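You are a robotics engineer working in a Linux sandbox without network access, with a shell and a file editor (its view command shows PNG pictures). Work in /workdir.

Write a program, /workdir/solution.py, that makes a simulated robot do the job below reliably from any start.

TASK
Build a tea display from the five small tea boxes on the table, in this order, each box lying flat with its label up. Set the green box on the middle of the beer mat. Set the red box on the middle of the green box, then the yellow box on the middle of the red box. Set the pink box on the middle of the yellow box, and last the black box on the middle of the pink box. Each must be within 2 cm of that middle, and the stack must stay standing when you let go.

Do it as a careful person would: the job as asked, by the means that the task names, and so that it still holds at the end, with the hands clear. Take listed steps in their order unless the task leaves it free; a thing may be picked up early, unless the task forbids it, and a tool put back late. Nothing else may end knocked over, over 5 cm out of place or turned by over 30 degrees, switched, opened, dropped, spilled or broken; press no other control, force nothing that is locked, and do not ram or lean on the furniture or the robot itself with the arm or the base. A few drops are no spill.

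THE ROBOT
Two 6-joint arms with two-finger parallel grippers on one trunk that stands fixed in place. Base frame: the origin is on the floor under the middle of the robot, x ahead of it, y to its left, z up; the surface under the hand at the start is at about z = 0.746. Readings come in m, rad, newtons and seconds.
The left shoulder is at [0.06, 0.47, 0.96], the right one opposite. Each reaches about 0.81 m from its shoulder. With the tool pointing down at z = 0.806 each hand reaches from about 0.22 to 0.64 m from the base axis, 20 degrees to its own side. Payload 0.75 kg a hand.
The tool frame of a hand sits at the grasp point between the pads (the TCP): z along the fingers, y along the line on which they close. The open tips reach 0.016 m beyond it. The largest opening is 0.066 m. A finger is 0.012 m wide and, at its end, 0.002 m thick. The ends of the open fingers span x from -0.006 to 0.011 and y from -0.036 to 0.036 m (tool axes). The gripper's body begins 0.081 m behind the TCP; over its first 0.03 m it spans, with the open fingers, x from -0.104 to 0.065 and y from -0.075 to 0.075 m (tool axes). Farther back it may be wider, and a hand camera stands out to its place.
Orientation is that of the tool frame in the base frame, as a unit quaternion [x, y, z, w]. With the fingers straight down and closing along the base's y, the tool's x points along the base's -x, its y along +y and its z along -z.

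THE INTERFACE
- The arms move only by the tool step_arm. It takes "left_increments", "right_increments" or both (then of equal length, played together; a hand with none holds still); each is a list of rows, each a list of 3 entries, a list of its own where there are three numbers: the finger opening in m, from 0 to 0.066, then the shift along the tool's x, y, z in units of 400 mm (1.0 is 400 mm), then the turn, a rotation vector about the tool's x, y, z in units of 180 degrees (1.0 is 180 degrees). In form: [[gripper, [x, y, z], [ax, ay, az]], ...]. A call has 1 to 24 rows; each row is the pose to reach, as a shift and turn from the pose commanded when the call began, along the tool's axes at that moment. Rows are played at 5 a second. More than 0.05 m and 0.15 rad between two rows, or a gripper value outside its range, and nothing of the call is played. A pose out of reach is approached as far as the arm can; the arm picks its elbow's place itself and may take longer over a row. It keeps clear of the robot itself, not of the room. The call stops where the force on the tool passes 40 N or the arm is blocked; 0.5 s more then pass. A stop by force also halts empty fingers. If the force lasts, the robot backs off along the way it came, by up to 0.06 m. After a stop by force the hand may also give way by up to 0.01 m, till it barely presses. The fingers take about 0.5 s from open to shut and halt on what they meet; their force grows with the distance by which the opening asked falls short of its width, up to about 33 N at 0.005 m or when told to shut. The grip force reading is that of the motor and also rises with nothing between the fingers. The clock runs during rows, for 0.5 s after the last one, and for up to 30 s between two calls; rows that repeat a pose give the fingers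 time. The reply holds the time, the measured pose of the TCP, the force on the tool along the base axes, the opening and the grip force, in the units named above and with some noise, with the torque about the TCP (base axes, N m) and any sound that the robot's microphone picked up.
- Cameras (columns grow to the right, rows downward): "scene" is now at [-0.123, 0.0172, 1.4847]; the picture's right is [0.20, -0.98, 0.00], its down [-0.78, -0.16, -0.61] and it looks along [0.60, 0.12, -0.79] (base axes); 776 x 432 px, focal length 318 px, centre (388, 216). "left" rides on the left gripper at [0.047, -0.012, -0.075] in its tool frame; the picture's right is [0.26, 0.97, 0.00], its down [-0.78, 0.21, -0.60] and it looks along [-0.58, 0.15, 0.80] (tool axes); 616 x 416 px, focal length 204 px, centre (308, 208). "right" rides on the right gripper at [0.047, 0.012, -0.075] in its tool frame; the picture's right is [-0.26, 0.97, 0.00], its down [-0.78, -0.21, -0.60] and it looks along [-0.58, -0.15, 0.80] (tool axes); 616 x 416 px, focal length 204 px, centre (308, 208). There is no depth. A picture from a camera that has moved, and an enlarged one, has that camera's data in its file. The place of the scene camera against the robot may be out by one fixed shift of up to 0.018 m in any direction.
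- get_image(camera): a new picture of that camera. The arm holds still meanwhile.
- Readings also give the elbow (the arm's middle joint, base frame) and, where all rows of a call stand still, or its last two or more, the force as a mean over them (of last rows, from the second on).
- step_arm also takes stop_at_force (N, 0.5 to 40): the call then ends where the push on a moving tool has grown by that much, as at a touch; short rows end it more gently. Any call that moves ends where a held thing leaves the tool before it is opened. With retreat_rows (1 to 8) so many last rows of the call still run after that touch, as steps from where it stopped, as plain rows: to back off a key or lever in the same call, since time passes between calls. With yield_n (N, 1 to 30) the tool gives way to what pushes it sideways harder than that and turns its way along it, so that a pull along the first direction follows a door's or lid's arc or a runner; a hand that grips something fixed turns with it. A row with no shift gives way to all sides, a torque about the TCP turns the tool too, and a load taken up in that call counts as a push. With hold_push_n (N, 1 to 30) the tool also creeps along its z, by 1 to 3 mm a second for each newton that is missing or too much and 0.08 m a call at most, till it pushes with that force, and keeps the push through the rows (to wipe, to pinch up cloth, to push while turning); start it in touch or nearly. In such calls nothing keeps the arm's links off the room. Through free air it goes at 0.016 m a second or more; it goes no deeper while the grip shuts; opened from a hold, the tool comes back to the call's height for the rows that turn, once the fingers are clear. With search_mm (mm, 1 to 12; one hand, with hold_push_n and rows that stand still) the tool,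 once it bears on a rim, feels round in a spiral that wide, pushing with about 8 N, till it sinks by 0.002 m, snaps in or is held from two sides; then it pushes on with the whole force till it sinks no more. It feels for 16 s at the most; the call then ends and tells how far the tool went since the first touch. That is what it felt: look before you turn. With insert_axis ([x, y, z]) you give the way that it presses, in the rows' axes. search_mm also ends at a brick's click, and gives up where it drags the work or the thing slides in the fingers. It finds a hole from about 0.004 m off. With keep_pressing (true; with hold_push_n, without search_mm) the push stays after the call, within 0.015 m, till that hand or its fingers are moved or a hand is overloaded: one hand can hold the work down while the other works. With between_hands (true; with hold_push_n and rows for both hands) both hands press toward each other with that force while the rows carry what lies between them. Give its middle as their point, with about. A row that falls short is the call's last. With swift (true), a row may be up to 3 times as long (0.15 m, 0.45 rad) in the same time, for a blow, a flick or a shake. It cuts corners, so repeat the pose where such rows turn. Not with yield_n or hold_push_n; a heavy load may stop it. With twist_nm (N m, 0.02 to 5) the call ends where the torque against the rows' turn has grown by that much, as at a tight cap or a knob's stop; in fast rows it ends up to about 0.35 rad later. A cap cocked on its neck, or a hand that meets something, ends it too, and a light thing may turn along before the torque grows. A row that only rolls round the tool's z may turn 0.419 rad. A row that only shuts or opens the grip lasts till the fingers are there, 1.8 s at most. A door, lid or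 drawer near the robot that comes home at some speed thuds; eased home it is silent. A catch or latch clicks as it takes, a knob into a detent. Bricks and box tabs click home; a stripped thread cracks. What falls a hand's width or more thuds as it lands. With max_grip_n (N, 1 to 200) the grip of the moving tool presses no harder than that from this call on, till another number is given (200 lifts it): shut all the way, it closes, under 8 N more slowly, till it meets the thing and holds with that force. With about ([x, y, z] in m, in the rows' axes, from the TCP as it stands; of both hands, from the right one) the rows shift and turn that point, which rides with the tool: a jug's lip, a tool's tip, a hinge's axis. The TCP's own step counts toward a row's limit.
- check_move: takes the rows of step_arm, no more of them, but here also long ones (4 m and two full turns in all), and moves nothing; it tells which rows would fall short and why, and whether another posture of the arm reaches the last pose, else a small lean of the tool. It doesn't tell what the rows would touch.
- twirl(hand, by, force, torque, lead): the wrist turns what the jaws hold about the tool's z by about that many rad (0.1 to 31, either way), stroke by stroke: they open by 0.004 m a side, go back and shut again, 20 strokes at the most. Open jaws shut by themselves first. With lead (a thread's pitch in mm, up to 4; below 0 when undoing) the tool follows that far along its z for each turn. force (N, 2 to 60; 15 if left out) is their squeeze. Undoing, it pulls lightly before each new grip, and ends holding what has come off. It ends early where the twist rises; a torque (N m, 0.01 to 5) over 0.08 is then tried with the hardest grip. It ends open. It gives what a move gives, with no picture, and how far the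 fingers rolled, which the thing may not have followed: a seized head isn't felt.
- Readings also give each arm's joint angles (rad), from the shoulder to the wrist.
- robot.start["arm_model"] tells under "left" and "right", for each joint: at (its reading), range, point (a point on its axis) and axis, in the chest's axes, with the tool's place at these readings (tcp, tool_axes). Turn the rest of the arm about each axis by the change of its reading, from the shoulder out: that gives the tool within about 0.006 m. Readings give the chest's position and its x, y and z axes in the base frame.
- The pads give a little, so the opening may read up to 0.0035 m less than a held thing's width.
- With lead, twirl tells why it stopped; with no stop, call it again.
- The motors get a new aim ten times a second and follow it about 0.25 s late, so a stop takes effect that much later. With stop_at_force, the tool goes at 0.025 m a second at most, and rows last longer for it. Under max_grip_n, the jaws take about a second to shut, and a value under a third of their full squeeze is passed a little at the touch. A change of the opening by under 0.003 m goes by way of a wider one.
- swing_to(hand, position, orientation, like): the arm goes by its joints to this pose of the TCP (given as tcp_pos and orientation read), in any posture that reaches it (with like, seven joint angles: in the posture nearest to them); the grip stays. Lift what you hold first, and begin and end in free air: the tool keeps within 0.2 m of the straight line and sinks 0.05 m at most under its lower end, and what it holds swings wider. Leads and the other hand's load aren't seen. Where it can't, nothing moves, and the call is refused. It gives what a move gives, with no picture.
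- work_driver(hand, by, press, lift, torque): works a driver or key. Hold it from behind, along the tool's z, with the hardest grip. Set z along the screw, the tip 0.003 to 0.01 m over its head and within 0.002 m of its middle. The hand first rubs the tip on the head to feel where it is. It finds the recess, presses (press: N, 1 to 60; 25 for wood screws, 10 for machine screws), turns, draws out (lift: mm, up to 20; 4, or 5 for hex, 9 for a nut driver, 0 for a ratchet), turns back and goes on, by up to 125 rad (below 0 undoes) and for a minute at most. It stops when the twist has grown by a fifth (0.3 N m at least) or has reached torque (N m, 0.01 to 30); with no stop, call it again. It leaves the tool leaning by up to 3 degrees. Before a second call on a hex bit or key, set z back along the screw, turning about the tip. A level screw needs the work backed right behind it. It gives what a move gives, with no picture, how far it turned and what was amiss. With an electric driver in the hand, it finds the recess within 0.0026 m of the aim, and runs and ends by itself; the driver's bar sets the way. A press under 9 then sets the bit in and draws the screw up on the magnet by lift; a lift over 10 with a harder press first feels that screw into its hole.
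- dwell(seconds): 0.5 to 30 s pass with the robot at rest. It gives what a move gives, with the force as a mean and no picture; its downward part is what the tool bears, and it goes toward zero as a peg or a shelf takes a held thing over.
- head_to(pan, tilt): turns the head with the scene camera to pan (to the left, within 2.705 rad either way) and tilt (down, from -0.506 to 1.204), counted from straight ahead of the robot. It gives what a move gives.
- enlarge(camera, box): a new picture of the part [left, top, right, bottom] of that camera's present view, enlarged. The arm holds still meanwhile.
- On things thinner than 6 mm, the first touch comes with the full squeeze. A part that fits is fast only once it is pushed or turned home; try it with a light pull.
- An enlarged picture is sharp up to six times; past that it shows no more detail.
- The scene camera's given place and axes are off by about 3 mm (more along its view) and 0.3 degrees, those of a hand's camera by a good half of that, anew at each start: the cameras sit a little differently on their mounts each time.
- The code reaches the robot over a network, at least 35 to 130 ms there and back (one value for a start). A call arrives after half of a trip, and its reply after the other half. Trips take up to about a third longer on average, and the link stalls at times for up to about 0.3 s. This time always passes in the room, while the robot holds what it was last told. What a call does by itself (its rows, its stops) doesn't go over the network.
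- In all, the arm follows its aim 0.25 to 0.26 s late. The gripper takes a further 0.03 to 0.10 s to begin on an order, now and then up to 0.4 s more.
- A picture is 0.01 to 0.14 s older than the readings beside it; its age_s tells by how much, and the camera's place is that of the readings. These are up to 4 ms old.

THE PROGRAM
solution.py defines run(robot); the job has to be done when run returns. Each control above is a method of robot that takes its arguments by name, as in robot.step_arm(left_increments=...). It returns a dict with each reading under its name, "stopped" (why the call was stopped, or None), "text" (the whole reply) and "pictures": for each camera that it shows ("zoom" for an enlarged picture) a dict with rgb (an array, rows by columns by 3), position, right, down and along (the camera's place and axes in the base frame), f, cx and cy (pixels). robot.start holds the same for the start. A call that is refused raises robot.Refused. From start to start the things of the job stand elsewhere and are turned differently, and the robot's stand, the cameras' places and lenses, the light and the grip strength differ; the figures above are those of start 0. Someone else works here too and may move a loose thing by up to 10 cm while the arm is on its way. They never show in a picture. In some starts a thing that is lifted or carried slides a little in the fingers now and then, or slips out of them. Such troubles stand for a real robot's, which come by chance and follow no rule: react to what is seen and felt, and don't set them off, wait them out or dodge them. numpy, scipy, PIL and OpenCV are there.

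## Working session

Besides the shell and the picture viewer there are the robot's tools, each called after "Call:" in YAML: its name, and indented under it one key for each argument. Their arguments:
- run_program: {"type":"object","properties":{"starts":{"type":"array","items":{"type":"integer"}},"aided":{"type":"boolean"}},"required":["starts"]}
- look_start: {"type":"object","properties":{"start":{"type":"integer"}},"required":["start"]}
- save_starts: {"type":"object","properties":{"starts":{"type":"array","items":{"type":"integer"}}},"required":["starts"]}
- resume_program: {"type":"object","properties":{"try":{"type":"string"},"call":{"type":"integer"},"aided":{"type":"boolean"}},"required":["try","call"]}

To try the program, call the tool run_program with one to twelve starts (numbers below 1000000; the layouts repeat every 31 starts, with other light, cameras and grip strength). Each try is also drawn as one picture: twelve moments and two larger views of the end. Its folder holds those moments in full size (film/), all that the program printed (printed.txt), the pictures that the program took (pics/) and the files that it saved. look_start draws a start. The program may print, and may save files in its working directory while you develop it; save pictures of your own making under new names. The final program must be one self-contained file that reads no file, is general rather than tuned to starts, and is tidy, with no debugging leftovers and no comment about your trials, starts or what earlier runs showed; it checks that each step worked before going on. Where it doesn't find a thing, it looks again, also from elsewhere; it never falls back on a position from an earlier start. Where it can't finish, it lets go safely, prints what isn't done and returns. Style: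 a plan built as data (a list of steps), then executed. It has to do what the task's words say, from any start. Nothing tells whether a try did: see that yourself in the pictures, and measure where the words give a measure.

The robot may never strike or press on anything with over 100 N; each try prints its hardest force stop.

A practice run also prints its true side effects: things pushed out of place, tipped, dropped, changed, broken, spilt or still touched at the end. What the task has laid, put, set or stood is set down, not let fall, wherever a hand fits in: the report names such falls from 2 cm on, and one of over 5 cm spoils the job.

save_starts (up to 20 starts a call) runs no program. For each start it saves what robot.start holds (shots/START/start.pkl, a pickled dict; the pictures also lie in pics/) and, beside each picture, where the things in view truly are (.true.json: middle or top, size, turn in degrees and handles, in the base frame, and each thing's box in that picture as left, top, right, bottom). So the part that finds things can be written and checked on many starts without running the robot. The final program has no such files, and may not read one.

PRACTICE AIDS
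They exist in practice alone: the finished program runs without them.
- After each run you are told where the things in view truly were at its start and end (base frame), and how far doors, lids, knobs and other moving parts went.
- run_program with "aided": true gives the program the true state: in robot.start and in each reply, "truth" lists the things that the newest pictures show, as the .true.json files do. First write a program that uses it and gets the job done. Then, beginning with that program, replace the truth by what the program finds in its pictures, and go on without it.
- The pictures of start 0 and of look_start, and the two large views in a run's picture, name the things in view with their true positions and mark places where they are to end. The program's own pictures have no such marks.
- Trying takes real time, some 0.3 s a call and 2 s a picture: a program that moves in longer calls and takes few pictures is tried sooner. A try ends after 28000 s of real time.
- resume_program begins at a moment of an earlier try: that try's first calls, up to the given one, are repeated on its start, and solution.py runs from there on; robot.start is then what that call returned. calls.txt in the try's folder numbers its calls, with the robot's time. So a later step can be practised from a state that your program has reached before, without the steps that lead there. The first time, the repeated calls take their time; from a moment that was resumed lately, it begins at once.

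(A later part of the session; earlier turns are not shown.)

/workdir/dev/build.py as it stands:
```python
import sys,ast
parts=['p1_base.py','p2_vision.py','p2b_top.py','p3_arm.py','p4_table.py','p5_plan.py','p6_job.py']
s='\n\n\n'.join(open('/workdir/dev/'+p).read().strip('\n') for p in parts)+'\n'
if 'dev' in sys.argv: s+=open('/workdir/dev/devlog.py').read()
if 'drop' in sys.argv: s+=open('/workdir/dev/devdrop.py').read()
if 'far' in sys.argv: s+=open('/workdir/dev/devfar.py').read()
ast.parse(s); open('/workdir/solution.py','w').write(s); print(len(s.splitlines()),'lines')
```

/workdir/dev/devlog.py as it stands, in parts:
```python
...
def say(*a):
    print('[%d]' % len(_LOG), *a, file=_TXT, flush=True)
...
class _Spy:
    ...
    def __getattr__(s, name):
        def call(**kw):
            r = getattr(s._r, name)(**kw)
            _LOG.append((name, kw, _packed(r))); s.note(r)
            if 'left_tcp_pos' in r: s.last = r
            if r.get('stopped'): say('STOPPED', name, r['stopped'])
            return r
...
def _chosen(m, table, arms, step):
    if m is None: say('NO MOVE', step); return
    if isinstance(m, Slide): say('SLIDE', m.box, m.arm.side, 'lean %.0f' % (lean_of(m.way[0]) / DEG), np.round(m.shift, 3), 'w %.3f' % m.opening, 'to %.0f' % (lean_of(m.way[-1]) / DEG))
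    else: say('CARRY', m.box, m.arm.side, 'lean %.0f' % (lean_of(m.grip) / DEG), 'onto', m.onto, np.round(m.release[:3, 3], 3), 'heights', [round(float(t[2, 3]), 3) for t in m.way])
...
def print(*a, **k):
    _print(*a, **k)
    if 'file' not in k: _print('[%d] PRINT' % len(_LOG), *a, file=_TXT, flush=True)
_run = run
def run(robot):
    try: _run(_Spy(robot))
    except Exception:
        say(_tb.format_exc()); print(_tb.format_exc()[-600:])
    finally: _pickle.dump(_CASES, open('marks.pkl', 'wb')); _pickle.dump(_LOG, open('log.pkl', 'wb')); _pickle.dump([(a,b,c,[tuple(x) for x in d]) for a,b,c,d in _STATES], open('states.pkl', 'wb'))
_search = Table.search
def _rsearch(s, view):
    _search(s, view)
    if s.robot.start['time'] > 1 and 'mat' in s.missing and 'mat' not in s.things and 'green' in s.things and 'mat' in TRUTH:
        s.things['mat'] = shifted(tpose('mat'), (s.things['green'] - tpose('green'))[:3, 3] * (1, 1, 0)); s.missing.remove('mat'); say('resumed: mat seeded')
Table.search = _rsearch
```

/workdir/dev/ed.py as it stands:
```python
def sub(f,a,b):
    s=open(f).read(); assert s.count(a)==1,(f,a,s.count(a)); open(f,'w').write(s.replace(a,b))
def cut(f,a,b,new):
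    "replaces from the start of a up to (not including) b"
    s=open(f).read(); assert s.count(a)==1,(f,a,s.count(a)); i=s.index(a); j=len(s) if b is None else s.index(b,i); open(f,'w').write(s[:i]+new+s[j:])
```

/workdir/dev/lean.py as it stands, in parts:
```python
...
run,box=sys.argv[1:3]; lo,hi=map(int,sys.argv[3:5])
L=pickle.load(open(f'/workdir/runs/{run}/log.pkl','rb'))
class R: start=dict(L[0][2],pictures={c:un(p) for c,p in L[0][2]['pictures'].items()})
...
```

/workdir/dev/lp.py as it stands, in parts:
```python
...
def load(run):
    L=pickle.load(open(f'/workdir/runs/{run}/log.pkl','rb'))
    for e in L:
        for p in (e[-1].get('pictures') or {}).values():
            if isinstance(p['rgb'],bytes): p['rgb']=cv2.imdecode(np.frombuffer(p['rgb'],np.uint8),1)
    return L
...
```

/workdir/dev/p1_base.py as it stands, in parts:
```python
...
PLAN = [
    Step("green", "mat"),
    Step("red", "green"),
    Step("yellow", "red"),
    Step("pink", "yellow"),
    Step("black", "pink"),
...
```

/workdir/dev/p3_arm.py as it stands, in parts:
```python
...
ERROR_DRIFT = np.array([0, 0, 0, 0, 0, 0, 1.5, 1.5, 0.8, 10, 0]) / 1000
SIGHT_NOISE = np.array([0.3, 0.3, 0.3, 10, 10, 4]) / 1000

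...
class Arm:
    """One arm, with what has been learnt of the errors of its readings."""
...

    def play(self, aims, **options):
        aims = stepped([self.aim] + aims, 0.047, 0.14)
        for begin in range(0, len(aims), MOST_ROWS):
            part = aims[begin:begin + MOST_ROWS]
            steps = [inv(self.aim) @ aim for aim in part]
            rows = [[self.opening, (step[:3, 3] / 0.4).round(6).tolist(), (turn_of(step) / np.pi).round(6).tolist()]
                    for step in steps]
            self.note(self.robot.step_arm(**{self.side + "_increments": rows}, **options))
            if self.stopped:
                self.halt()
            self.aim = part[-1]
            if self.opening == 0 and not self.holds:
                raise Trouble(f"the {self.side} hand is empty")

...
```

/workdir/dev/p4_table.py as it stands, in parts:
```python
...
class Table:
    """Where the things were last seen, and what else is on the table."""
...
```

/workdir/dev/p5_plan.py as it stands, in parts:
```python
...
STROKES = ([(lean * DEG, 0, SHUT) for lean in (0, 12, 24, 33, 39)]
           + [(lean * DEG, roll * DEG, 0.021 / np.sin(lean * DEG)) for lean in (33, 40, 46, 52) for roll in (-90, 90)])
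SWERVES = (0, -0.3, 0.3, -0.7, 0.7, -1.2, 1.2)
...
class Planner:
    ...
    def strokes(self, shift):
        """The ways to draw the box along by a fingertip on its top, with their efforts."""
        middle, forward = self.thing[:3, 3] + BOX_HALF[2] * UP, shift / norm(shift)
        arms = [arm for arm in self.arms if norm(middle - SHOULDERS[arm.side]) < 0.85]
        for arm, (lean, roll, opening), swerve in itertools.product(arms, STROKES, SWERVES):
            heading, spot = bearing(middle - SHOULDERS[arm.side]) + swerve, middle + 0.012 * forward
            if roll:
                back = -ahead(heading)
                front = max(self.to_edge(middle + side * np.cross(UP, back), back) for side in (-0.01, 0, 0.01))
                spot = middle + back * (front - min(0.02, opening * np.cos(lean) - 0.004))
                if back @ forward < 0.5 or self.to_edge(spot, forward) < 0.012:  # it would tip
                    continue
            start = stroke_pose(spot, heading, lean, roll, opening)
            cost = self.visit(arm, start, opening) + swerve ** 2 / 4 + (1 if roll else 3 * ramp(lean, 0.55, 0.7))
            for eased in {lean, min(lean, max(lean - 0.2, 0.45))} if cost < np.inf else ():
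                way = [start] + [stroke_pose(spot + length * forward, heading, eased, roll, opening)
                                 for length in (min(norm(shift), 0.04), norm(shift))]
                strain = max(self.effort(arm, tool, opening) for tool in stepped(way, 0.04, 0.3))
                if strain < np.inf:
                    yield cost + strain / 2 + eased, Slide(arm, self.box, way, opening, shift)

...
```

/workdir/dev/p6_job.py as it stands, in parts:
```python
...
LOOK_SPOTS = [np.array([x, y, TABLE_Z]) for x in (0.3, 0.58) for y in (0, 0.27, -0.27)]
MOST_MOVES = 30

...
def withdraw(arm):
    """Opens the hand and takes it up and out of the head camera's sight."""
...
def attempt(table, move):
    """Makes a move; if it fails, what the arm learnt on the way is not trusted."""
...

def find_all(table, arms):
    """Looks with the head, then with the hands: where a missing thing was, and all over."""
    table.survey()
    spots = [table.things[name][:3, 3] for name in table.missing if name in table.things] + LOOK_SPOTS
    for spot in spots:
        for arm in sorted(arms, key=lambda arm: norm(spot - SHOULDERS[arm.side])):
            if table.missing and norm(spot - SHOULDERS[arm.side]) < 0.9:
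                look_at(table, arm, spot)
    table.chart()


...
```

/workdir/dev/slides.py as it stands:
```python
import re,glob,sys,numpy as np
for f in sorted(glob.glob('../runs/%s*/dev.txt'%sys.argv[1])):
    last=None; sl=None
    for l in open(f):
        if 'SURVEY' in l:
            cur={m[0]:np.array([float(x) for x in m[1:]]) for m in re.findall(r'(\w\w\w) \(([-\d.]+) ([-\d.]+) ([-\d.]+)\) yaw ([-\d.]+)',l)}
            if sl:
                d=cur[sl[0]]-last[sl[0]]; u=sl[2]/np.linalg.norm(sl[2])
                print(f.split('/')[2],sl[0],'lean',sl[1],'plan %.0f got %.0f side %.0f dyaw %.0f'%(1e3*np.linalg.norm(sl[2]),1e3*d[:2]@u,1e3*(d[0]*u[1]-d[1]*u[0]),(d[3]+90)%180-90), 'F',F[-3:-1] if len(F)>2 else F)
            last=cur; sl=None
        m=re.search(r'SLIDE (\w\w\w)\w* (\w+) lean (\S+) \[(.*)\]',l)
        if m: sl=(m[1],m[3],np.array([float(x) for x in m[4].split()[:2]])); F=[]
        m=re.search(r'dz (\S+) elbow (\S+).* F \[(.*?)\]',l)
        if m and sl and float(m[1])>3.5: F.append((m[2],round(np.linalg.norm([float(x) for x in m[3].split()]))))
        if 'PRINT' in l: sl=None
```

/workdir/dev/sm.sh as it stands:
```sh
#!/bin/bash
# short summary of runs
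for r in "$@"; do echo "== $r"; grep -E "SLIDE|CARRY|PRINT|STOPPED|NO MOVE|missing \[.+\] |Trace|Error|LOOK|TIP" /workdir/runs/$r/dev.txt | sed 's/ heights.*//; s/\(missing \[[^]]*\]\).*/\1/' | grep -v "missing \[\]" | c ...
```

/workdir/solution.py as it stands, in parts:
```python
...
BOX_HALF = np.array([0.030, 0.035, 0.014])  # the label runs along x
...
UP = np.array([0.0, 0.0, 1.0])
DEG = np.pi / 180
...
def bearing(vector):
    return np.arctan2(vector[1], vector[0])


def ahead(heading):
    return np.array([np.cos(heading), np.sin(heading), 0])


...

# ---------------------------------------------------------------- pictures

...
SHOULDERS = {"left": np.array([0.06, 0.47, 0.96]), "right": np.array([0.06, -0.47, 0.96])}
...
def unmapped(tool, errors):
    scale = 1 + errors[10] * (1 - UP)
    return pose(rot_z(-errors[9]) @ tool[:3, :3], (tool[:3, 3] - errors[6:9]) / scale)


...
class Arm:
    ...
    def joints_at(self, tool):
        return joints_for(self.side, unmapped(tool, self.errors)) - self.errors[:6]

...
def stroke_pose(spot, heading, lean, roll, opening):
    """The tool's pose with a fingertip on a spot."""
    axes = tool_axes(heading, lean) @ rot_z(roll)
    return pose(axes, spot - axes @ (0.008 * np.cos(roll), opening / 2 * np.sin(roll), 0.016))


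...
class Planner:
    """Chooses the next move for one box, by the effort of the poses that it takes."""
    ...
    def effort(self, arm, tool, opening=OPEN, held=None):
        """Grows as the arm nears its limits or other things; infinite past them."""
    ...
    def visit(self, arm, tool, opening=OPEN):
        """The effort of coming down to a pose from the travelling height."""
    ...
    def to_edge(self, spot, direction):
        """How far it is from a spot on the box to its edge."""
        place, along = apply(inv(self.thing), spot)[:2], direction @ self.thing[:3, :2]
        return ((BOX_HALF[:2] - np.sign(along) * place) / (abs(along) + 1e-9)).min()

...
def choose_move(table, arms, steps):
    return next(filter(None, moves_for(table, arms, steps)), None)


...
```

```bash
cd /workdir/dev; cat > rp.py <<'E'
"""Replays a run's log from call k0 (a fresh start of the program) through the present solution; stops at each choose_move."""
import sys,pickle,numpy as np,cv2
sys.path.insert(0,'/workdir')
import solution as S
from solution import *
np.set_printoptions(suppress=True,precision=3,linewidth=200)
def un(r): return dict(r,pictures={c:dict(p,rgb=cv2.imdecode(np.frombuffer(p['rgb'],np.uint8),-1)) for c,p in r['pictures'].items()})
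class End(BaseException): pass
def replay(run,k0,hook):
    L=pickle.load(open(f'/workdir/runs/{run}/log.pkl','rb'))
    class R:
        k=k0
        class Refused(Exception): pass
        def __getattr__(s,name):
            def call(**kw):
                if s.k>=len(L): raise End()
                n,_,r=L[s.k]; assert n==name,(s.k,n,name); s.k+=1; return un(r)
            return call
    r=R()
    if k0==1: r.start=un(L[0][2])
    else:
        last=next(x[2] for x in L[k0-1::-1] if 'left_tcp_pos' in x[2])
        r.start=dict(last,pictures={c:un(x[2])['pictures'][c] for x,c in zip(L[k0-3:k0],('scene','left','right'))})
    S.choose_move=hook
    try: S.run(r)
    except End: pass
E
cat > rp1.py <<'E'
from rp import *
import rp
out={}
for run,k0 in (('040_start11',25),('040_start26',28),('040_start28',25)):
    def hook(table,arms,steps):
        arm=arms[1]; th=table.things['green']; p=Planner(table,arms,'green',table.things); mid=th[:3,3]+BOX_HALF[2]*UP
        print(run,'map r %.3f'%norm((mid-SHOULDERS['right'])[:2]),'unmapped r %.3f'%norm((unmapped(th,arm.errors)[:3,3]-SHOULDERS['right'])[:2]),'errors',(arm.errors*1e3).round())
        for lean in (46,52,56):
          for roll in (-90,90):
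            op=.021/np.sin(lean*DEG); h=bearing(mid-SHOULDERS['right']); back=-ahead(h)
            front=max(p.to_edge(mid+s*np.cross(UP,back),back) for s in (-.01,0,.01)); spot=mid+back*(front-min(.02,op*np.cos(lean*DEG)-.004))
            t=stroke_pose(spot,h,lean*DEG,roll*DEG,op)
            print('   ',lean,roll,arm.joints_at(t),'edge %.4f'%p.to_edge(spot,back),'effort %.2f visit %.2f'%(p.effort(arm,t,op),p.visit(arm,t,op)))
        table.robot=None if 0 else table.robot
        out[run]=(dict(table.things),table.top,table.clutter,[a.errors for a in arms])
    S.print=lambda *a:None
    replay(run,k0,hook)
pickle.dump(out,open('farcases.pkl','wb'))
E
python3 rp1.py; grep -A16 "SLIDE green" ../runs/040_start13/dev.txt | cut -c1-190
```

```text
040_start11 map r 0.799 unmapped r 0.799 errors [0. 0. 0. 0. 0. 0. 0. 0. 0. 0. 0.]
    46 -90 [ 0.574  1.451  0.196 -0.     0.691 -1.571] edge 0.0142 effort inf visit inf
    46 90 [ 0.574  1.451  0.196 -0.     0.691  1.571] edge 0.0142 effort inf visit inf
    52 -90 [ 0.574  1.286  0.592  0.     0.356 -1.571] edge 0.0103 effort inf visit inf
    52 90 [0.574 1.286 0.592 0.    0.356 1.571] edge 0.0103 effort inf visit inf
    56 -90 [ 0.574  1.248  0.715 -0.     0.201 -1.571] edge 0.0081 effort inf visit inf
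    56 90 [ 0.574  1.248  0.715 -0.     0.201  1.571] edge 0.0081 effort inf visit inf
040_start11 map r 0.799 unmapped r 0.779 errors [-9.  1. -4. 54.  4. -0. 18. -3.  1. 17. 11.]
    46 -90 [ 0.615  1.229  0.658 -0.133  0.453 -1.465] edge 0.0142 effort inf visit inf
    46 90 [ 0.615  1.229  0.658 -0.133  0.453  1.677] edge 0.0142 effort inf visit inf
    52 -90 [ 0.617  1.171  0.84  -0.227  0.227 -1.37 ] edge 0.0103 effort inf visit inf
    52 90 [ 0.617  1.171  0.84  -0.227  0.227  1.771] edge 0.0103 effort inf visit inf
    56 -90 [ 0.618  1.153  0.923 -0.483  0.098 -1.115] edge 0.0081 effort inf visit inf
    56 90 [ 0.618  1.153  0.923 -0.483  0.098  2.027] edge 0.0081 effort inf visit inf
040_start26 map r 0.777 unmapped r 0.777 errors [0. 0. 0. 0. 0. 0. 0. 0. 0. 0. 0.]
    46 -90 [ 0.359  1.264  0.578  0.     0.497 -1.571] edge 0.0127 effort inf visit inf
    46 90 [0.359 1.264 0.578 0.    0.497 1.571] edge 0.0127 effort inf visit inf
    52 -90 [ 0.359  1.193  0.785 -0.     0.256 -1.571] edge 0.0089 effort 3.13 visit inf
    52 90 [ 0.359  1.193  0.785 -0.     0.256  1.571] edge 0.0089 effort 3.13 visit inf
    56 -90 [ 0.359  1.172  0.874 -0.     0.118 -1.571] edge 0.0066 effort inf visit inf
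    56 90 [ 0.359  1.172  0.874 -0.     0.118  1.571] edge 0.0066 effort inf visit inf
040_start26 map r 0.777 unmapped r 0.782 errors [-10.  -4.  -3.  41.   6.  37.  -3.  -7.   0. -12.   1.]
    46 -90 [ 0.376  1.31   0.495 -0.035  0.535 -1.617] edge 0.0127 effort inf visit inf
    46 90 [ 0.376  1.31   0.495 -0.035  0.535  1.525] edge 0.0127 effort inf visit inf
    52 -90 [ 0.376  1.222  0.736 -0.028  0.277 -1.624] edge 0.0089 effort inf visit inf
    52 90 [ 0.376  1.222  0.736 -0.028  0.277  1.518] edge 0.0089 effort inf visit inf
    56 -90 [ 0.376  1.197  0.833 -0.012  0.136 -1.639] edge 0.0066 effort inf visit inf
    56 90 [ 0.376  1.197  0.833 -0.012  0.136  1.502] edge 0.0066 effort inf visit inf
040_start28 map r 0.783 unmapped r 0.783 errors [0. 0. 0. 0. 0. 0. 0. 0. 0. 0. 0.]
    46 -90 [ 0.473  1.261  0.584  0.     0.494 -1.571] edge 0.0163 effort inf visit inf
    46 90 [0.473 1.261 0.584 0.    0.494 1.571] edge 0.0163 effort inf visit inf
    52 -90 [ 0.473  1.191  0.789  0.     0.254 -1.571] edge 0.0124 effort 3.09 visit inf
    52 90 [0.473 1.191 0.789 0.    0.254 1.571] edge 0.0124 effort 3.09 visit inf
    56 -90 [ 0.473  1.171  0.878  0.     0.116 -1.571] edge 0.0102 effort inf visit inf
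    56 90 [0.473 1.171 0.878 0.    0.116 1.571] edge 0.0102 effort inf visit inf
040_start28 map r 0.783 unmapped r 0.796 errors [ -2.  -0.   1.  37. -22. -62.  -7. -14.   0.  18.  -1.]
    46 -90 [ 0.494  1.452  0.195 -0.078  0.713 -1.451] edge 0.0163 effort inf visit inf
    46 90 [ 0.494  1.452  0.195 -0.078  0.713  1.69 ] edge 0.0163 effort inf visit inf
    52 -90 [ 0.495  1.274  0.617 -0.125  0.365 -1.403] edge 0.0124 effort inf visit inf
    52 90 [ 0.495  1.274  0.617 -0.125  0.365  1.739] edge 0.0124 effort inf visit inf
    56 -90 [ 0.496  1.239  0.734 -0.202  0.215 -1.325] edge 0.0102 effort inf visit inf
    56 90 [ 0.496  1.239  0.734 -0.202  0.215  1.817] edge 0.0102 effort inf visit inf
[30] SLIDE green right lean 46 [-0.047 -0.017  0.   ] w 0.029 to 35
[32]   move r t 68.7 [ 0.611 -0.064  0.96 ] err mm [-1.2  2.4 -0.3] deg [-0.   0.1 -0.1] dz -1.5 elbow 1.01 lag [-1  1 27 -8 -8  9] F [-22 -16  -3] w 0.0661
[33]   move r t 70.6 [ 0.611 -0.064  0.857] err mm [-1.1  0.4  1.6] deg [-0.  -0.2 -0. ] dz -1.4 elbow 1.12 lag [ 4  8 -2 -1  8  3] F [4 4 6] w 0.0661
[34]    sight green share 0.99 vis 0.98 off [-8.1 -7.   5. ] turn [-0.5 -2.3  2.6]
[35]   move r t 73.1 [ 0.64  -0.044  0.811] err mm [1.1 3.3 2.3] deg [-0.3  0.1 -0.1] dz -4.0 elbow 0.97 lag [ 1 10 10 -5  5  4] F [-22 -17   4] w 0.0661
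[36]    sight green share 0.99 vis 1.00 off [-0.9 -0.1 -0.2] turn [ 0.5 -0.6 -0. ]
[37]   move r t 74.4 [ 0.64  -0.044  0.801] err mm [-0.2 -0.5  0.7] deg [-0.   0.1 -0.1] dz -0.2 elbow 0.98 lag [-2  8 -3 -6  9  1] F [3 2 5] w 0.0661
[38]    sight green share 0.97 vis 1.00 off [0.2 0.3 0.1] turn [ 0.3 -0.3 -0. ]
[40]   move r t 78.3 [ 0.64  -0.044  0.801] err mm [-0.3  1.3  1.2] deg [ 0.1  0.2 -0.1] dz -1.7 elbow 0.99 lag [  5  56   4 -15  -2  15] F [22 16 -8] w 0.0293
[41]   move r t 79.9 [ 0.64  -0.044  0.779] err mm [0.9 1.7 0.1] deg [ 0.2 -0.1 -0.1] dz -1.3 elbow 0.99 lag [ 2  8 16  2 -6 -5] F [-15 -10   7] w 0.0293
[42]   move r t 81.0 [ 0.64  -0.044  0.77 ] err mm [-0.1 -6.2 -1.5] deg [0.7 0.3 0.1] dz 5.5 elbow 0.96 lag [ -2   6   6 -17   5  16] F [-21 -16   9] w 0.0295
[43]   move r t 83.8 [ 0.593 -0.06   0.774] err mm [ 0.4 -5.9 -3. ] deg [ 0.7  0.4 -0. ] dz 5.8 elbow 1.11 lag [ -2  47  -3 -15   4  13] F [20 14 -5] w 0.0295
[44]   move r t 85.8 [ 0.596 -0.059  0.815] err mm [-2.6  2.8  1.2] deg [-0.3 -0.4  0.1] dz -2.7 elbow 1.12 lag [ 0 53 11 -5  2  9] F [ 3  2 -9] w 0.0291
[45]   move r t 88.4 [ 0.596 -0.059  0.96 ] err mm [0.7 0.2 1.3] deg [ 0.  -0.1 -0.5] dz -1.2 elbow 0.91 lag [ 1 54 13  5  0 -3] F [ 3  3 -7] w 0.0661
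[47] SURVEY missing [] gre (0.6416 -0.0301 0.7600) yaw 116.1 tilt 0.0 | red (0.5993 0.0702 0.7600) yaw 142.6 tilt 0.0 | yel (0.4511 -0.2792 0.7600) yaw 85.2 tilt 0.0 | pin (0.4742 0.2628 0.7
[47]  TRUTH gre (0.6340 -0.0410 0.7600) yaw -63.0 tilt 0.0 | red (0.5910 0.0580 0.7600) yaw 143.0 tilt 0.0 | yel (0.4490 -0.2890 0.7600) yaw 86.0 tilt 0.0 | pin (0.4660 0.2470 0.7600) yaw 10
[47] CARRY green right lean 45 onto mat [0.444 0.134 0.772] heights [0.797, 0.822, 0.822, 0.807, 0.807]
```

```bash
cd /workdir/dev; python3 - <<'E'
from ed import *
sub('p5_plan.py','for lean in (33, 40, 46, 52)','for lean in (33, 40, 46, 50)')
sub('p5_plan.py','for side in (-0.01, 0, 0.01))','for side in (-0.007, 0, 0.007))')
sub('p5_plan.py','self.to_edge(spot, forward) < 0.012','self.to_edge(spot, forward) < 0.01')
sub('p3_arm.py','''SIGHT_NOISE =''','''NEARER = np.array([0, 0, 0, 0, 0, 0, 0, 0, 0, 0, 35]) / 1000
SIGHT_NOISE =''')
sub('p3_arm.py','''    def play(self''','''    def assume_nearer(self):
        """Takes the things to be nearer than they seem, till the hand's next look puts that right."""
        self.errors, self.doubt = self.errors + NEARER, self.doubt + np.outer(NEARER, NEARER)

    def play(self''')
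cut('p6_job.py','def run(robot):',None,'''def run(robot):
    arms, table, guesses = [Arm(robot, side) for side in SHOULDERS], Table(robot), 0
    for arm in arms:
        withdraw(arm)
    for moves in itertools.count():
        find_all(table, arms)
        undone = list(itertools.dropwhile(table.is_done, PLAN))
        if not undone or moves == MOST_MOVES or set(undone[0]) & set(table.missing):
            break
        move = choose_move(table, arms, undone)
        if move is None and guesses < MOST_GUESSES:  # only a look from near by shows if the box is out of reach
            guesses += 1
            nearest_first(arms, table.things[undone[0].box][:3, 3])[0].assume_nearer()
            move = choose_move(table, arms, undone)
        if move is None:
            break
        attempt(table, move)
    for step in undone:
        print(f"Not done: {step.box} onto {step.onto}")
    if not undone:
        print("The display stands.")
''')
sub('p6_job.py','MOST_MOVES = 30','MOST_MOVES, MOST_GUESSES = 30, 3')
sub('p6_job.py','for arm in sorted(arms, key=lambda arm: norm(spot - SHOULDERS[arm.side])):','for arm in nearest_first(arms, spot):')
sub('p6_job.py','def find_all(table','''def nearest_first(arms, spot):
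    return sorted(arms, key=lambda arm: norm(spot - SHOULDERS[arm.side]))


def find_all(table''')
sub('devlog.py',"say('NO MOVE', step)","say('NO MOVE', step[0])")
E
python3 build.py dev; for s in 11 26 28; do grep -n -m1 -B1 -A4 "prelude: r" ../runs/040_start$s/dev.txt | cut -c1-60 | head -3; done; sed -n 18,26p ../runs/040_start11/calls.txt
```

```text
1462 lines
17-[22]  TRUTH gre (0.7070 -0.0400 0.7600) yaw 93.0 tilt 0.0
18:[22] PRINT prelude: r = 0.777, yaw off radial 60
19-[30] SURVEY missing [] gre (0.7310 -0.0364 0.7600) yaw 92
17-[25]  TRUTH gre (0.7810 -0.1950 0.7600) yaw -178.0 tilt 0
18:[25] PRINT prelude: r = 0.772, yaw off radial -21
19-[33] SURVEY missing [] gre (0.7879 -0.1971 0.7600) yaw 1.
17-[22]  TRUTH gre (0.7500 -0.1040 0.7600) yaw 149.0 tilt 0.
18:[22] PRINT prelude: r = 0.781, yaw off radial -58
19-[30] SURVEY missing [] gre (0.7569 -0.1130 0.7600) yaw 14
18 35.0 s step_arm
19 37.6 s step_arm
20 39.6 s swing_to
21 39.6 s enlarge
22 40.9 s get_image
23 41.0 s get_image
24 41.1 s get_image
25 41.9 s swing_to
26 42.6 s swing_to
```

Call:
resume_program:
  try: "040_start11"
  call: 21
  aided: true

```text
start 11: the program ran to its end; ended at 395 s after 211 calls; force stops 0; side effects: none; picture: runs/041_start11/film.png
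truly, at the start (base frame, m): mint packet middle [0.637, -0.085, 0.76], turned 99.0 degrees; beer mat middle [0.602, 0.081, 0.747], turned 67.0 degrees; rooibos packet middle [0.631, 0.385, 0.76], turned -172.0 degrees; linden packet middle [0.521, -0.047, 0.76], turned 126.0 degrees; jasmine packet middle [0.369, 0.22, 0.76], turned -78.0 degrees; black tea packet middle [0.358, 0.02, 0.76], turned 23.0 degrees
truly, at the end (base frame, m): mint packet middle [0.603, 0.083, 0.762], turned -124.0 degrees; beer mat middle [0.603, 0.08, 0.747], turned 67.0 degrees; rooibos packet middle [0.606, 0.08, 0.79], turned -124.0 degrees; linden packet middle [0.604, 0.08, 0.818], turned -124.0 degrees; jasmine packet middle [0.604, 0.08, 0.846], turned -124.0 degrees; black tea packet middle [0.604, 0.081, 0.874], turned 56.0 degrees
Trying again, as red is not where it was.
The display stands.
```

Call:
resume_program:
  try: "040_start26"
  call: 24
  aided: true

```text
start 26: the program ran to its end; ended at 331 s after 156 calls; force stops 0; side effects: none; picture: runs/042_start26/film.png
truly, at the start (base frame, m): mint packet middle [0.69, -0.203, 0.76], turned -139.0 degrees; beer mat middle [0.495, -0.015, 0.747], turned -121.0 degrees; rooibos packet middle [0.491, 0.125, 0.76], turned 48.0 degrees; linden packet middle [0.372, -0.132, 0.76], turned 53.0 degrees; jasmine packet middle [0.516, 0.23, 0.76], turned -93.0 degrees; black tea packet middle [0.327, 0.033, 0.76], turned 16.0 degrees
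truly, at the end (base frame, m): mint packet middle [0.496, -0.017, 0.762], turned 136.0 degrees; beer mat middle [0.495, -0.015, 0.747], turned -121.0 degrees; rooibos packet middle [0.495, -0.016, 0.79], turned 43.0 degrees; linden packet middle [0.497, -0.017, 0.818], turned 71.0 degrees; jasmine packet middle [0.496, -0.018, 0.846], turned -137.0 degrees; black tea packet middle [0.496, -0.018, 0.874], turned -44.0 degrees
The display stands.
```

Call:
resume_program:
  try: "040_start28"
  call: 21
  aided: true

```text
start 28: the program ran to its end; ended at 286 s after 150 calls; force stops 0; side effects: none; picture: runs/043_start28/film.png
truly, at the start (base frame, m): mint packet middle [0.672, -0.147, 0.76], turned 143.0 degrees; beer mat middle [0.504, -0.014, 0.747], turned 63.0 degrees; rooibos packet middle [0.646, 0.176, 0.76], turned 31.0 degrees; linden packet middle [0.362, -0.103, 0.76], turned 143.0 degrees; jasmine packet middle [0.351, 0.247, 0.76], turned -148.0 degrees; black tea packet middle [0.336, 0.153, 0.76], turned -84.0 degrees
truly, at the end (base frame, m): mint packet middle [0.505, -0.015, 0.762], turned 164.0 degrees; beer mat middle [0.506, -0.012, 0.747], turned 63.0 degrees; rooibos packet middle [0.505, -0.018, 0.79], turned 41.0 degrees; linden packet middle [0.505, -0.017, 0.818], turned 134.0 degrees; jasmine packet middle [0.504, -0.019, 0.846], turned -138.0 degrees; black tea packet middle [0.502, -0.02, 0.874], turned -138.0 degrees
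Trying again, as red is not where it was.
The display stands.
```

```bash
cd /workdir; for r in runs/04[123]_*; do dev/sm.sh $(basename $r) | head -12; done; cd dev; for k in 041 042 043; do python3 slides.py $k | grep gre; done
```

```text
== 041_start11
[6] NO MOVE Step(box='green', onto='mat')
[6] SLIDE green right lean 50 [-0.069 -0.058  0.   ] w 0.027 to 39
[23] SLIDE green right lean 33 [-0.028 -0.01   0.   ] w 0.039 to 26
[40] CARRY green right lean 38 onto None [0.491 0.05  0.769]
[62] CARRY green left lean 37 onto mat [0.615 0.092 0.772]
[84] CARRY red left lean 30 onto green [0.617 0.093 0.8  ]
[89] PRINT Trying again, as red is not where it was.
[93] CARRY red left lean 30 onto green [0.617 0.093 0.8  ]
[116] CARRY yellow right lean 23 onto None [ 0.491 -0.036  0.769]
[137] CARRY yellow left lean 38 onto red [0.618 0.092 0.828]
[159] CARRY pink left lean 38 onto yellow [0.616 0.092 0.856]
== 042_start26
[6] NO MOVE Step(box='green', onto='mat')
[6] SLIDE green right lean 46 [-0.177  0.031  0.   ] w 0.029 to 35
[25] SLIDE green right lean 24 [-0.066 -0.024  0.   ] w 0.004 to 24
[41] CARRY green right lean 23 onto mat [ 0.497 -0.018  0.772]
[64] CARRY red left lean 30 onto green [ 0.496 -0.011  0.8  ]
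[87] CARRY yellow left lean 37 onto red [ 0.492 -0.012  0.828]
[109] CARRY pink left lean 30 onto yellow [ 0.498 -0.011  0.856]
[131] CARRY black right lean 23 onto pink [ 0.499 -0.021  0.884]
[154] PRINT The display stands.
== 043_start28
[6] SLIDE green right lean 50 [-0.098 -0.017  0.   ] w 0.027 to 39
[22] CARRY green right lean 45 onto mat [ 0.505 -0.033  0.772]
[44] CARRY red left lean 38 onto green [ 0.506 -0.016  0.8  ]
[49] PRINT Trying again, as red is not where it was.
[53] CARRY red left lean 30 onto green [ 0.503 -0.019  0.8  ]
[76] CARRY yellow right lean 22 onto red [ 0.503 -0.031  0.828]
[98] CARRY pink left lean 30 onto yellow [ 0.504 -0.019  0.856]
[124] CARRY black left lean 30 onto pink [ 0.504 -0.022  0.884]
[148] PRINT The display stands.
041_start11 gre lean 50 plan 90 got 71 side 2 dyaw -0 F [('1.13', 7), ('0.82', 28)]
041_start11 gre lean 33 plan 30 got 28 side 1 dyaw -0 F [('1.07', 6), ('1.07', 21)]
042_start26 gre lean 46 plan 180 got 128 side -1 dyaw -4 F [('0.68', 28)]
042_start26 gre lean 24 plan 70 got 70 side 2 dyaw -0 F [('0.87', 22), ('1.39', 20)]
043_start28 gre lean 50 plan 99 got 81 side -4 dyaw -5 F [('0.74', 16), ('1.29', 23)]
```

```bash
cd /workdir; python3 dev/build.py; mkdir -p dev/old/v6; cp dev/p?_*.py dev/p2b_top.py solution.py dev/old/v6/; diff runs/033_start100/solution.py solution.py | grep '^>' | cut -c1-130; awk 'length>120{print FNR": "length}' solution.py; grep -nE "open\(|pickle|truth|TRUTH|debug|TODO|start [0-9]" solution.py
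```

```text
1365 lines
> def ahead(heading):
>     return np.array([np.cos(heading), np.sin(heading), 0])
> 
> 
> def is_level(frame):
>     return frame[2, 2] > 0.97
> 
> 
> def search_around(view, name, site, radius, yaws, cell=0.002):
>     """The likeliest poses of a thing, among those shifted and turned in the plane of site."""
>     grid = np.stack(np.broadcast_arrays(side[:, None], side, half_size(name)[2]), axis=-1)
>     pixels = view.project(apply(site, grid))
>         found.append(site @ pose(rot_z(yaws[scores[:, i, j].argmax()]), (*grid[i, j, :2], 0)))
> def find_around(view, name, site, radius, yaws, slack):
>     """A good fit of a thing with its print up, in or near the plane of site; or None."""
>     fits = (refit(view, name, guess, slack) for guess in search_around(view, name, site, radius, yaws))
> NEARER = np.array([0, 0, 0, 0, 0, 0, 0, 0, 0, 0, 35]) / 1000
>     def assume_nearer(self):
>         """Takes the things to be nearer than they seem, till the hand's next look puts that right."""
>         self.errors, self.doubt = self.errors + NEARER, self.doubt + np.outer(NEARER, NEARER)
> 
>         for begin in range(0, len(aims), MOST_ROWS):
>             part = aims[begin:begin + MOST_ROWS]
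>             if self.opening == 0 and not self.holds:
>                 raise Trouble(f"the {self.side} hand is empty")
>                 if not spare or "force" not in str(self.stopped) or self.joints_at(self.tool)[2] > STRETCHED:
> LEANING_SLACK = [0.01, 0.01, 0.01, 0.3, 0.3, 0.3]
> TABLE_MIDDLE, TABLE_REACH = np.array([0.55, 0, TABLE_Z]), 0.55
> def find_leaning(view, box):
>     """The pose of a box that has one end on the table and the other on something higher, or None."""
>     spots = search_around(view, box, pose(place=TABLE_MIDDLE + 0.03 * UP), TABLE_REACH, ANY_YAW)
>     sites = [pose(turn(0.55 * ahead(axis)), spot[:3, 3]) for spot in spots for axis in np.arange(0, 360, 30) * DEG]
>     fit = best_fit((find_around(view, box, site, 0.02, ANY_YAW, LEANING_SLACK) for site in sites), 1)
>     if fit is None or fit.share < 0.8 or is_level(fit.pose):
>         return None
>     ray, lowest = (fit.pose - view.camera)[:3, 3], apply(fit.pose, corners(BOX_HALF))[:, 2].min()
>     return shifted(fit.pose, ray * (TABLE_Z - lowest) / ray[2])
> 
> 
>         places, fits = [(TABLE_MIDDLE + half * UP, TABLE_REACH)], []
>         if last is not None and is_level(last):
>         fits += [find_around(view, name, pose(place=middle), radius, ANY_YAW, LEVEL_SLACK) for middle, radius in places]
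>         return find_leaning(view, name) if name in BOXES else None
>         return step.box in self.loads(step.onto) and is_level(box) and apart(box, base) < allowed
>            + [(lean * DEG, roll * DEG, 0.021 / np.sin(lean * DEG)) for lean in (33, 40, 46, 50) for roll in (-90, 90)])
> def grip_pose(heading, lean):
>     """The tool's pose, from the middle of a lying box whose long sides run along the heading."""
>     return pose(tool_axes(heading, lean), 0.009 * UP - 0.014 * lean * ahead(heading))
> def remoteness(thing):
>     """How far a thing lies beyond the easy reach of the nearer arm."""
>     return max(min(apart(thing, pose(place=shoulder)) for shoulder in SHOULDERS.values()) - EASY_REACH, 0)
> 
> 
>         finger = FINGER_BALLS + (0, opening / 2, 0, 0)
>         balls = np.vstack([finger, finger * (1, -1, 1, 1), BODY_BALLS])
>         cost += 2 * ramp(joints[2], 1.0, 0.72) ** 2 + ramp(joints[4], 0.5, 0.25)
>         return cost + (ramp(gaps, 0.018, 0) ** 2).sum() / 2
>     def grips(self, site, headings, extra=lambda arm, tool: 0):
>         """For each arm and lean that serves, the effort and pose of its best grip on a box at site."""
>             outward = bearing(site[:3, 3] - SHOULDERS[arm.side]) - yaw_of(site)
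>                 tool = site @ grip_pose(heading, lean)
>         return self.grips(thing, lambda outward: (-np.pi / 2, np.pi / 2))
>         held = inv(grip_pose(0, lean_of(release))) @ pose(rot_z(np.pi / 2))
>         site = pose(place=(*base[:2, 3], top_of(onto, base) + BOX_HALF[2]))
>         return self.grips(site, lambda outward: outward + np.array([0, -0.5, 0.5, -1, 1]),
>                 front = max(self.to_edge(middle + side * np.cross(UP, back), back) for side in (-0.007, 0, 0.007))
>                 if back @ forward < 0.5 or self.to_edge(spot, forward) < 0.01:  # it would tip
>     def slide(self, effort_from):
>         """The effort and move of the easiest slide, given the effort of going on from a spot."""
>                     options.append((effort_from(spot) + 12 * norm(shift) + ramp(gap, 0.03, 0) + tightness, shift))
>     def slide_to_take(self, places):
>         """The easiest slide after which the box can be taken."""
>         def effort_from(spot):
>             grips = self.picks(spot)
>             return min(cheapest(grips, places), least(grips) + least(places, 0) + EXTRA_CARRY + 2)
> 
>         return self.slide(effort_from)
> 
>     def slide_nearer(self):
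>         """A slide that at least brings a far box nearer, or None."""
>         limit = remoteness(self.thing) - 0.02
>         return self.slide(lambda spot: 40 * remoteness(spot) if remoteness(spot) < limit else np.inf)[1]
> 
>             options.append(self.slide_to_take(places))
>         return min(options, key=first)[1] or self.slide_nearer()
>         move = self.stopover(self.picks(self.thing), {}, shunned)[1]
>         return move or self.slide_to_take({})[1] or self.slide_nearer()
>         return not self.picks(self.thing) and self.slide_to_take({})[1] is None
> MOST_MOVES, MOST_GUESSES = 30, 3
>             yield find_around(view, name, shifted(thing, rise * UP), 0.03, NEAR_YAW, HAND_SLACK)
>     hover, over = hover_pose(tool), thing[:3, 2]
>     arm.move(shifted(tool, (height + 0.01) * over))
>         arm.move(shifted(tool, height * over))
>     arm.settle(shifted(grip, 0.027 * thing[:3, 2]), (0.003, 0.0007, 0.003))
>         if not arm.sink(shifted(grip, height * thing[:3, 2]), 0.0045):
> def nearest_first(arms, spot):
>     return sorted(arms, key=lambda arm: norm(spot - SHOULDERS[arm.side]))
> 
> 
>         for arm in nearest_first(arms, spot):
>     arms, table, guesses = [Arm(robot, side) for side in SHOULDERS], Table(robot), 0
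>         if move is None and guesses < MOST_GUESSES:  # only a look from near by shows if the box is out of reach
>             guesses += 1
>             nearest_first(arms, table.things[undone[0].box][:3, 3])[0].assume_nearer()
```

Call:
run_program:
  starts: [136,137,138,139,140,141,142,143,144,145,146,147]

```text
start 136: the program ran to its end; ended at 288 s after 169 calls; force stops 0; side effects: none; picture: runs/044_start136/film.png
truly, at the start (base frame, m): mint packet middle [0.604, -0.06, 0.76], turned 57.0 degrees; beer mat middle [0.629, 0.125, 0.747], turned -24.0 degrees; rooibos packet middle [0.469, 0.221, 0.76], turned 111.0 degrees; linden packet middle [0.405, -0.05, 0.76], turned -6.0 degrees; jasmine packet middle [0.332, 0.249, 0.76], turned 42.0 degrees; black tea packet middle [0.395, 0.051, 0.76], turned 54.0 degrees; table menu middle [0.77, 0.274, 0.816], turned -90.0 degrees; salt cellar middle [0.79, 0.154, 0.785], turned 90.0 degrees
truly, at the end (base frame, m): mint packet middle [0.629, 0.125, 0.762], turned 30.0 degrees; beer mat middle [0.63, 0.124, 0.747], turned -24.0 degrees; rooibos packet middle [0.629, 0.124, 0.79], turned 58.0 degrees; linden packet middle [0.628, 0.124, 0.818], turned 58.0 degrees; jasmine packet middle [0.628, 0.123, 0.846], turned 58.0 degrees; black tea packet middle [0.628, 0.122, 0.874], turned 59.0 degrees
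Trying again, as green is not where it was.
The display stands.

start 137: the program ran to its end; ended at 227 s after 140 calls; force stops 0; side effects: none; picture: runs/044_start137/film.png
truly, at the start (base frame, m): mint packet middle [0.636, -0.086, 0.76], turned -66.0 degrees; beer mat middle [0.448, 0.125, 0.747], turned 2.0 degrees; rooibos packet middle [0.591, 0.058, 0.76], turned 143.0 degrees; linden packet middle [0.449, -0.289, 0.76], turned 86.0 degrees; jasmine packet middle [0.466, 0.247, 0.76], turned 105.0 degrees; black tea packet middle [0.372, -0.047, 0.76], turned 21.0 degrees
truly, at the end (base frame, m): mint packet middle [0.449, 0.123, 0.762], turned -32.0 degrees; beer mat middle [0.451, 0.124, 0.747], turned 1.0 degrees; rooibos packet middle [0.449, 0.124, 0.79], turned 147.0 degrees; linden packet middle [0.449, 0.126, 0.818], turned 148.0 degrees; jasmine packet middle [0.449, 0.124, 0.846], turned 50.0 degrees; black tea packet middle [0.449, 0.125, 0.874], turned 49.0 degrees
The display stands.

start 138: the program ran to its end; ended at 237 s after 139 calls; force stops 0; side effects: none; picture: runs/044_start138/film.png
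truly, at the start (base frame, m): mint packet middle [0.554, -0.011, 0.76], turned -140.0 degrees; beer mat middle [0.583, 0.142, 0.747], turned -69.0 degrees; rooibos packet middle [0.66, 0.242, 0.76], turned 5.0 degrees; linden packet middle [0.354, -0.022, 0.76], turned 39.0 degrees; jasmine packet middle [0.34, 0.222, 0.76], turned 42.0 degrees; black tea packet middle [0.454, 0.096, 0.76], turned 50.0 degrees
truly, at the end (base frame, m): mint packet middle [0.583, 0.139, 0.762], turned -64.0 degrees; beer mat middle [0.585, 0.141, 0.747], turned -69.0 degrees; rooibos packet middle [0.583, 0.141, 0.79], turned 59.0 degrees; linden packet middle [0.583, 0.139, 0.818], turned 59.0 degrees; jasmine packet middle [0.584, 0.139, 0.846], turned 59.0 degrees; black tea packet middle [0.584, 0.139, 0.874], turned 59.0 degrees
The display stands.

start 139: the program ran to its end; ended at 193 s after 119 calls; force stops 0; side effects: none; picture: runs/044_start139/film.png
truly, at the start (base frame, m): mint packet middle [0.542, -0.009, 0.76], turned 114.0 degrees; beer mat middle [0.385, 0.12, 0.747], turned 77.0 degrees; rooibos packet middle [0.519, 0.155, 0.76], turned 44.0 degrees; linden packet middle [0.436, -0.113, 0.76], turned -175.0 degrees; jasmine packet middle [0.328, 0.355, 0.76], turned -138.0 degrees; black tea packet middle [0.265, 0.131, 0.76], turned -139.0 degrees; table menu middle [0.683, 0.24, 0.816], turned -90.0 degrees; salt cellar middle [0.703, 0.12, 0.785], turned 90.0 degrees
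truly, at the end (base frame, m): mint packet middle [0.386, 0.12, 0.762], turned 152.0 degrees; beer mat middle [0.386, 0.12, 0.747], turned 77.0 degrees; rooibos packet middle [0.386, 0.12, 0.79], turned 43.0 degrees; linden packet middle [0.385, 0.121, 0.818], turned 152.0 degrees; jasmine packet middle [0.384, 0.121, 0.846], turned -137.0 degrees; black tea packet middle [0.384, 0.121, 0.874], turned -137.0 degrees
The display stands.

start 140: the program ran to its end; ended at 249 s after 139 calls; force stops 0; side effects: none; picture: runs/044_start140/film.png
truly, at the start (base frame, m): mint packet middle [0.651, -0.184, 0.76], turned -5.0 degrees; beer mat middle [0.555, -0.008, 0.747], turned 96.0 degrees; rooibos packet middle [0.591, 0.203, 0.76], turned 105.0 degrees; linden packet middle [0.369, -0.128, 0.76], turned -5.0 degrees; jasmine packet middle [0.528, 0.097, 0.76], turned -80.0 degrees; black tea packet middle [0.386, -0.021, 0.76], turned 166.0 degrees
truly, at the end (base frame, m): mint packet middle [0.556, -0.012, 0.762], turned -76.0 degrees; beer mat middle [0.557, -0.01, 0.747], turned 97.0 degrees; rooibos packet middle [0.553, -0.011, 0.79], turned 46.0 degrees; linden packet middle [0.553, -0.011, 0.818], turned -49.0 degrees; jasmine packet middle [0.552, -0.01, 0.846], turned -134.0 degrees; black tea packet middle [0.552, -0.011, 0.874], turned -134.0 degrees
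The display stands.

start 141: the program ran to its end; ended at 300 s after 169 calls; force stops 0; side effects: none; picture: runs/044_start141/film.png
truly, at the start (base frame, m): mint packet middle [0.527, 0.279, 0.76], turned 0.0 degrees; beer mat middle [0.496, 0.05, 0.747], turned -24.0 degrees; rooibos packet middle [0.454, -0.075, 0.76], turned 150.0 degrees; linden packet middle [0.749, 0.327, 0.76], turned 111.0 degrees; jasmine packet middle [0.657, -0.176, 0.76], turned -143.0 degrees; black tea packet middle [0.635, 0.062, 0.76], turned 166.0 degrees; table menu middle [0.309, -0.09, 0.816], turned 90.0 degrees; salt cellar middle [0.289, 0.03, 0.785], turned -90.0 degrees; pepper pot middle [0.289, 0.08, 0.785], turned -90.0 degrees
truly, at the end (base frame, m): mint packet middle [0.496, 0.05, 0.762], turned 46.0 degrees; beer mat middle [0.497, 0.049, 0.747], turned -24.0 degrees; rooibos packet middle [0.496, 0.051, 0.79], turned 140.0 degrees; linden packet middle [0.496, 0.05, 0.818], turned 17.0 degrees; jasmine packet middle [0.497, 0.051, 0.846], turned -41.0 degrees; black tea packet middle [0.497, 0.05, 0.874], turned -133.0 degrees
Trying again, as pink is not where it was.
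The display stands.

start 142: the program ran to its end; ended at 368 s after 212 calls; force stops 0; side effects: none; picture: runs/044_start142/film.png
truly, at the start (base frame, m): mint packet middle [0.654, -0.115, 0.76], turned 65.0 degrees; beer mat middle [0.596, 0.058, 0.747], turned -89.0 degrees; rooibos packet middle [0.553, 0.222, 0.76], turned 72.0 degrees; linden packet middle [0.471, -0.075, 0.76], turned -50.0 degrees; jasmine packet middle [0.365, 0.268, 0.76], turned 88.0 degrees; black tea packet middle [0.317, 0.157, 0.76], turned -29.0 degrees; table menu middle [0.82, 0.251, 0.816], turned -90.0 degrees; salt cellar middle [0.84, 0.131, 0.785], turned 90.0 degrees
truly, at the end (base frame, m): mint packet middle [0.597, 0.058, 0.762], turned -128.0 degrees; beer mat middle [0.597, 0.057, 0.747], turned -89.0 degrees; rooibos packet middle [0.596, 0.059, 0.79], turned 53.0 degrees; linden packet middle [0.598, 0.058, 0.818], turned 53.0 degrees; jasmine packet middle [0.599, 0.057, 0.846], turned 53.0 degrees; black tea packet middle [0.598, 0.058, 0.874], turned 53.0 degrees
Trying again, as it is too far for the left arm.
The display stands.

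start 143: the program ran to its end; ended at 240 s after 136 calls; force stops 0; side effects: none; picture: runs/044_start143/film.png
truly, at the start (base frame, m): mint packet middle [0.511, -0.202, 0.76], turned -149.0 degrees; beer mat middle [0.564, -0.058, 0.747], turned 119.0 degrees; rooibos packet middle [0.486, 0.172, 0.76], turned -78.0 degrees; linden packet middle [0.394, -0.198, 0.76], turned -66.0 degrees; jasmine packet middle [0.34, 0.117, 0.76], turned 72.0 degrees; black tea packet middle [0.42, -0.017, 0.76], turned 130.0 degrees
truly, at the end (base frame, m): mint packet middle [0.565, -0.056, 0.762], turned -52.0 degrees; beer mat middle [0.564, -0.058, 0.747], turned 119.0 degrees; rooibos packet middle [0.565, -0.056, 0.79], turned -81.0 degrees; linden packet middle [0.565, -0.055, 0.818], turned -52.0 degrees; jasmine packet middle [0.566, -0.054, 0.846], turned 44.0 degrees; black tea packet middle [0.566, -0.054, 0.874], turned 128.0 degrees
The display stands.

start 144: the program ran to its end; ended at 253 s after 148 calls; force stops 0; side effects: none; picture: runs/044_start144/film.png
truly, at the start (base frame, m): mint packet middle [0.703, -0.263, 0.76], turned 3.0 degrees; beer mat middle [0.555, -0.025, 0.747], turned 163.0 degrees; rooibos packet middle [0.505, 0.131, 0.76], turned -149.0 degrees; linden packet middle [0.392, -0.19, 0.76], turned -115.0 degrees; jasmine packet middle [0.367, 0.196, 0.76], turned -7.0 degrees; black tea packet middle [0.333, -0.002, 0.76], turned 49.0 degrees
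truly, at the end (base frame, m): mint packet middle [0.553, -0.028, 0.762], turned -49.0 degrees; beer mat middle [0.555, -0.025, 0.747], turned 163.0 degrees; rooibos packet middle [0.552, -0.029, 0.79], turned -135.0 degrees; linden packet middle [0.552, -0.03, 0.818], turned -48.0 degrees; jasmine packet middle [0.553, -0.03, 0.846], turned 45.0 degrees; black tea packet middle [0.553, -0.031, 0.874], turned -48.0 degrees
Trying again, as green is not where it was.
The display stands.

start 145: the program ran to its end; ended at 329 s after 188 calls; force stops 0; side effects: none; picture: runs/044_start145/film.png
truly, at the start (base frame, m): mint packet middle [0.584, -0.164, 0.76], turned -102.0 degrees; beer mat middle [0.6, 0.116, 0.747], turned -179.0 degrees; rooibos packet middle [0.51, 0.25, 0.76], turned -16.0 degrees; linden packet middle [0.465, 0.053, 0.76], turned -54.0 degrees; jasmine packet middle [0.437, 0.153, 0.76], turned 171.0 degrees; black tea packet middle [0.326, 0.098, 0.76], turned -127.0 degrees; table menu middle [0.82, 0.261, 0.816], turned -90.0 degrees
truly, at the end (base frame, m): mint packet middle [0.6, 0.118, 0.762], turned 60.0 degrees; beer mat middle [0.601, 0.115, 0.747], turned -179.0 degrees; rooibos packet middle [0.603, 0.118, 0.79], turned 59.0 degrees; linden packet middle [0.604, 0.119, 0.818], turned -121.0 degrees; jasmine packet middle [0.605, 0.118, 0.846], turned -120.0 degrees; black tea packet middle [0.606, 0.119, 0.874], turned -121.0 degrees
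The display stands.

start 146: the program ran to its end; ended at 247 s after 148 calls; force stops 0; side effects: none; picture: runs/044_start146/film.png
truly, at the start (base frame, m): mint packet middle [0.547, -0.062, 0.76], turned -152.0 degrees; beer mat middle [0.638, 0.077, 0.747], turned -113.0 degrees; rooibos packet middle [0.609, 0.287, 0.76], turned -158.0 degrees; linden packet middle [0.421, -0.157, 0.76], turned -14.0 degrees; jasmine packet middle [0.363, 0.293, 0.76], turned -176.0 degrees; black tea packet middle [0.38, 0.132, 0.76], turned 101.0 degrees
truly, at the end (base frame, m): mint packet middle [0.635, 0.078, 0.762], turned -151.0 degrees; beer mat middle [0.638, 0.077, 0.747], turned -113.0 degrees; rooibos packet middle [0.635, 0.079, 0.79], turned -124.0 degrees; linden packet middle [0.636, 0.079, 0.818], turned 56.0 degrees; jasmine packet middle [0.634, 0.08, 0.846], turned -123.0 degrees; black tea packet middle [0.633, 0.082, 0.874], turned 56.0 degrees
The display stands.

start 147: the program ran to its end; ended at 254 s after 142 calls; force stops 1, the hardest at 40 N; side effects: none; picture: runs/044_start147/film.png
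truly, at the start (base frame, m): mint packet middle [0.694, -0.282, 0.76], turned 86.0 degrees; beer mat middle [0.6, -0.038, 0.747], turned -155.0 degrees; rooibos packet middle [0.557, 0.095, 0.76], turned -26.0 degrees; linden packet middle [0.489, -0.318, 0.76], turned 56.0 degrees; jasmine packet middle [0.436, -0.089, 0.76], turned -24.0 degrees; black tea packet middle [0.431, -0.179, 0.76], turned 89.0 degrees; table menu middle [0.82, 0.038, 0.816], turned -90.0 degrees
truly, at the end (base frame, m): mint packet middle [0.605, -0.035, 0.762], turned 127.0 degrees; beer mat middle [0.607, -0.033, 0.747], turned -155.0 degrees; rooibos packet middle [0.6, -0.037, 0.79], turned -53.0 degrees; linden packet middle [0.598, -0.038, 0.818], turned 128.0 degrees; jasmine packet middle [0.594, -0.039, 0.846], turned -52.0 degrees; black tea packet middle [0.595, -0.034, 0.874], turned 128.0 degrees
The display stands.
```

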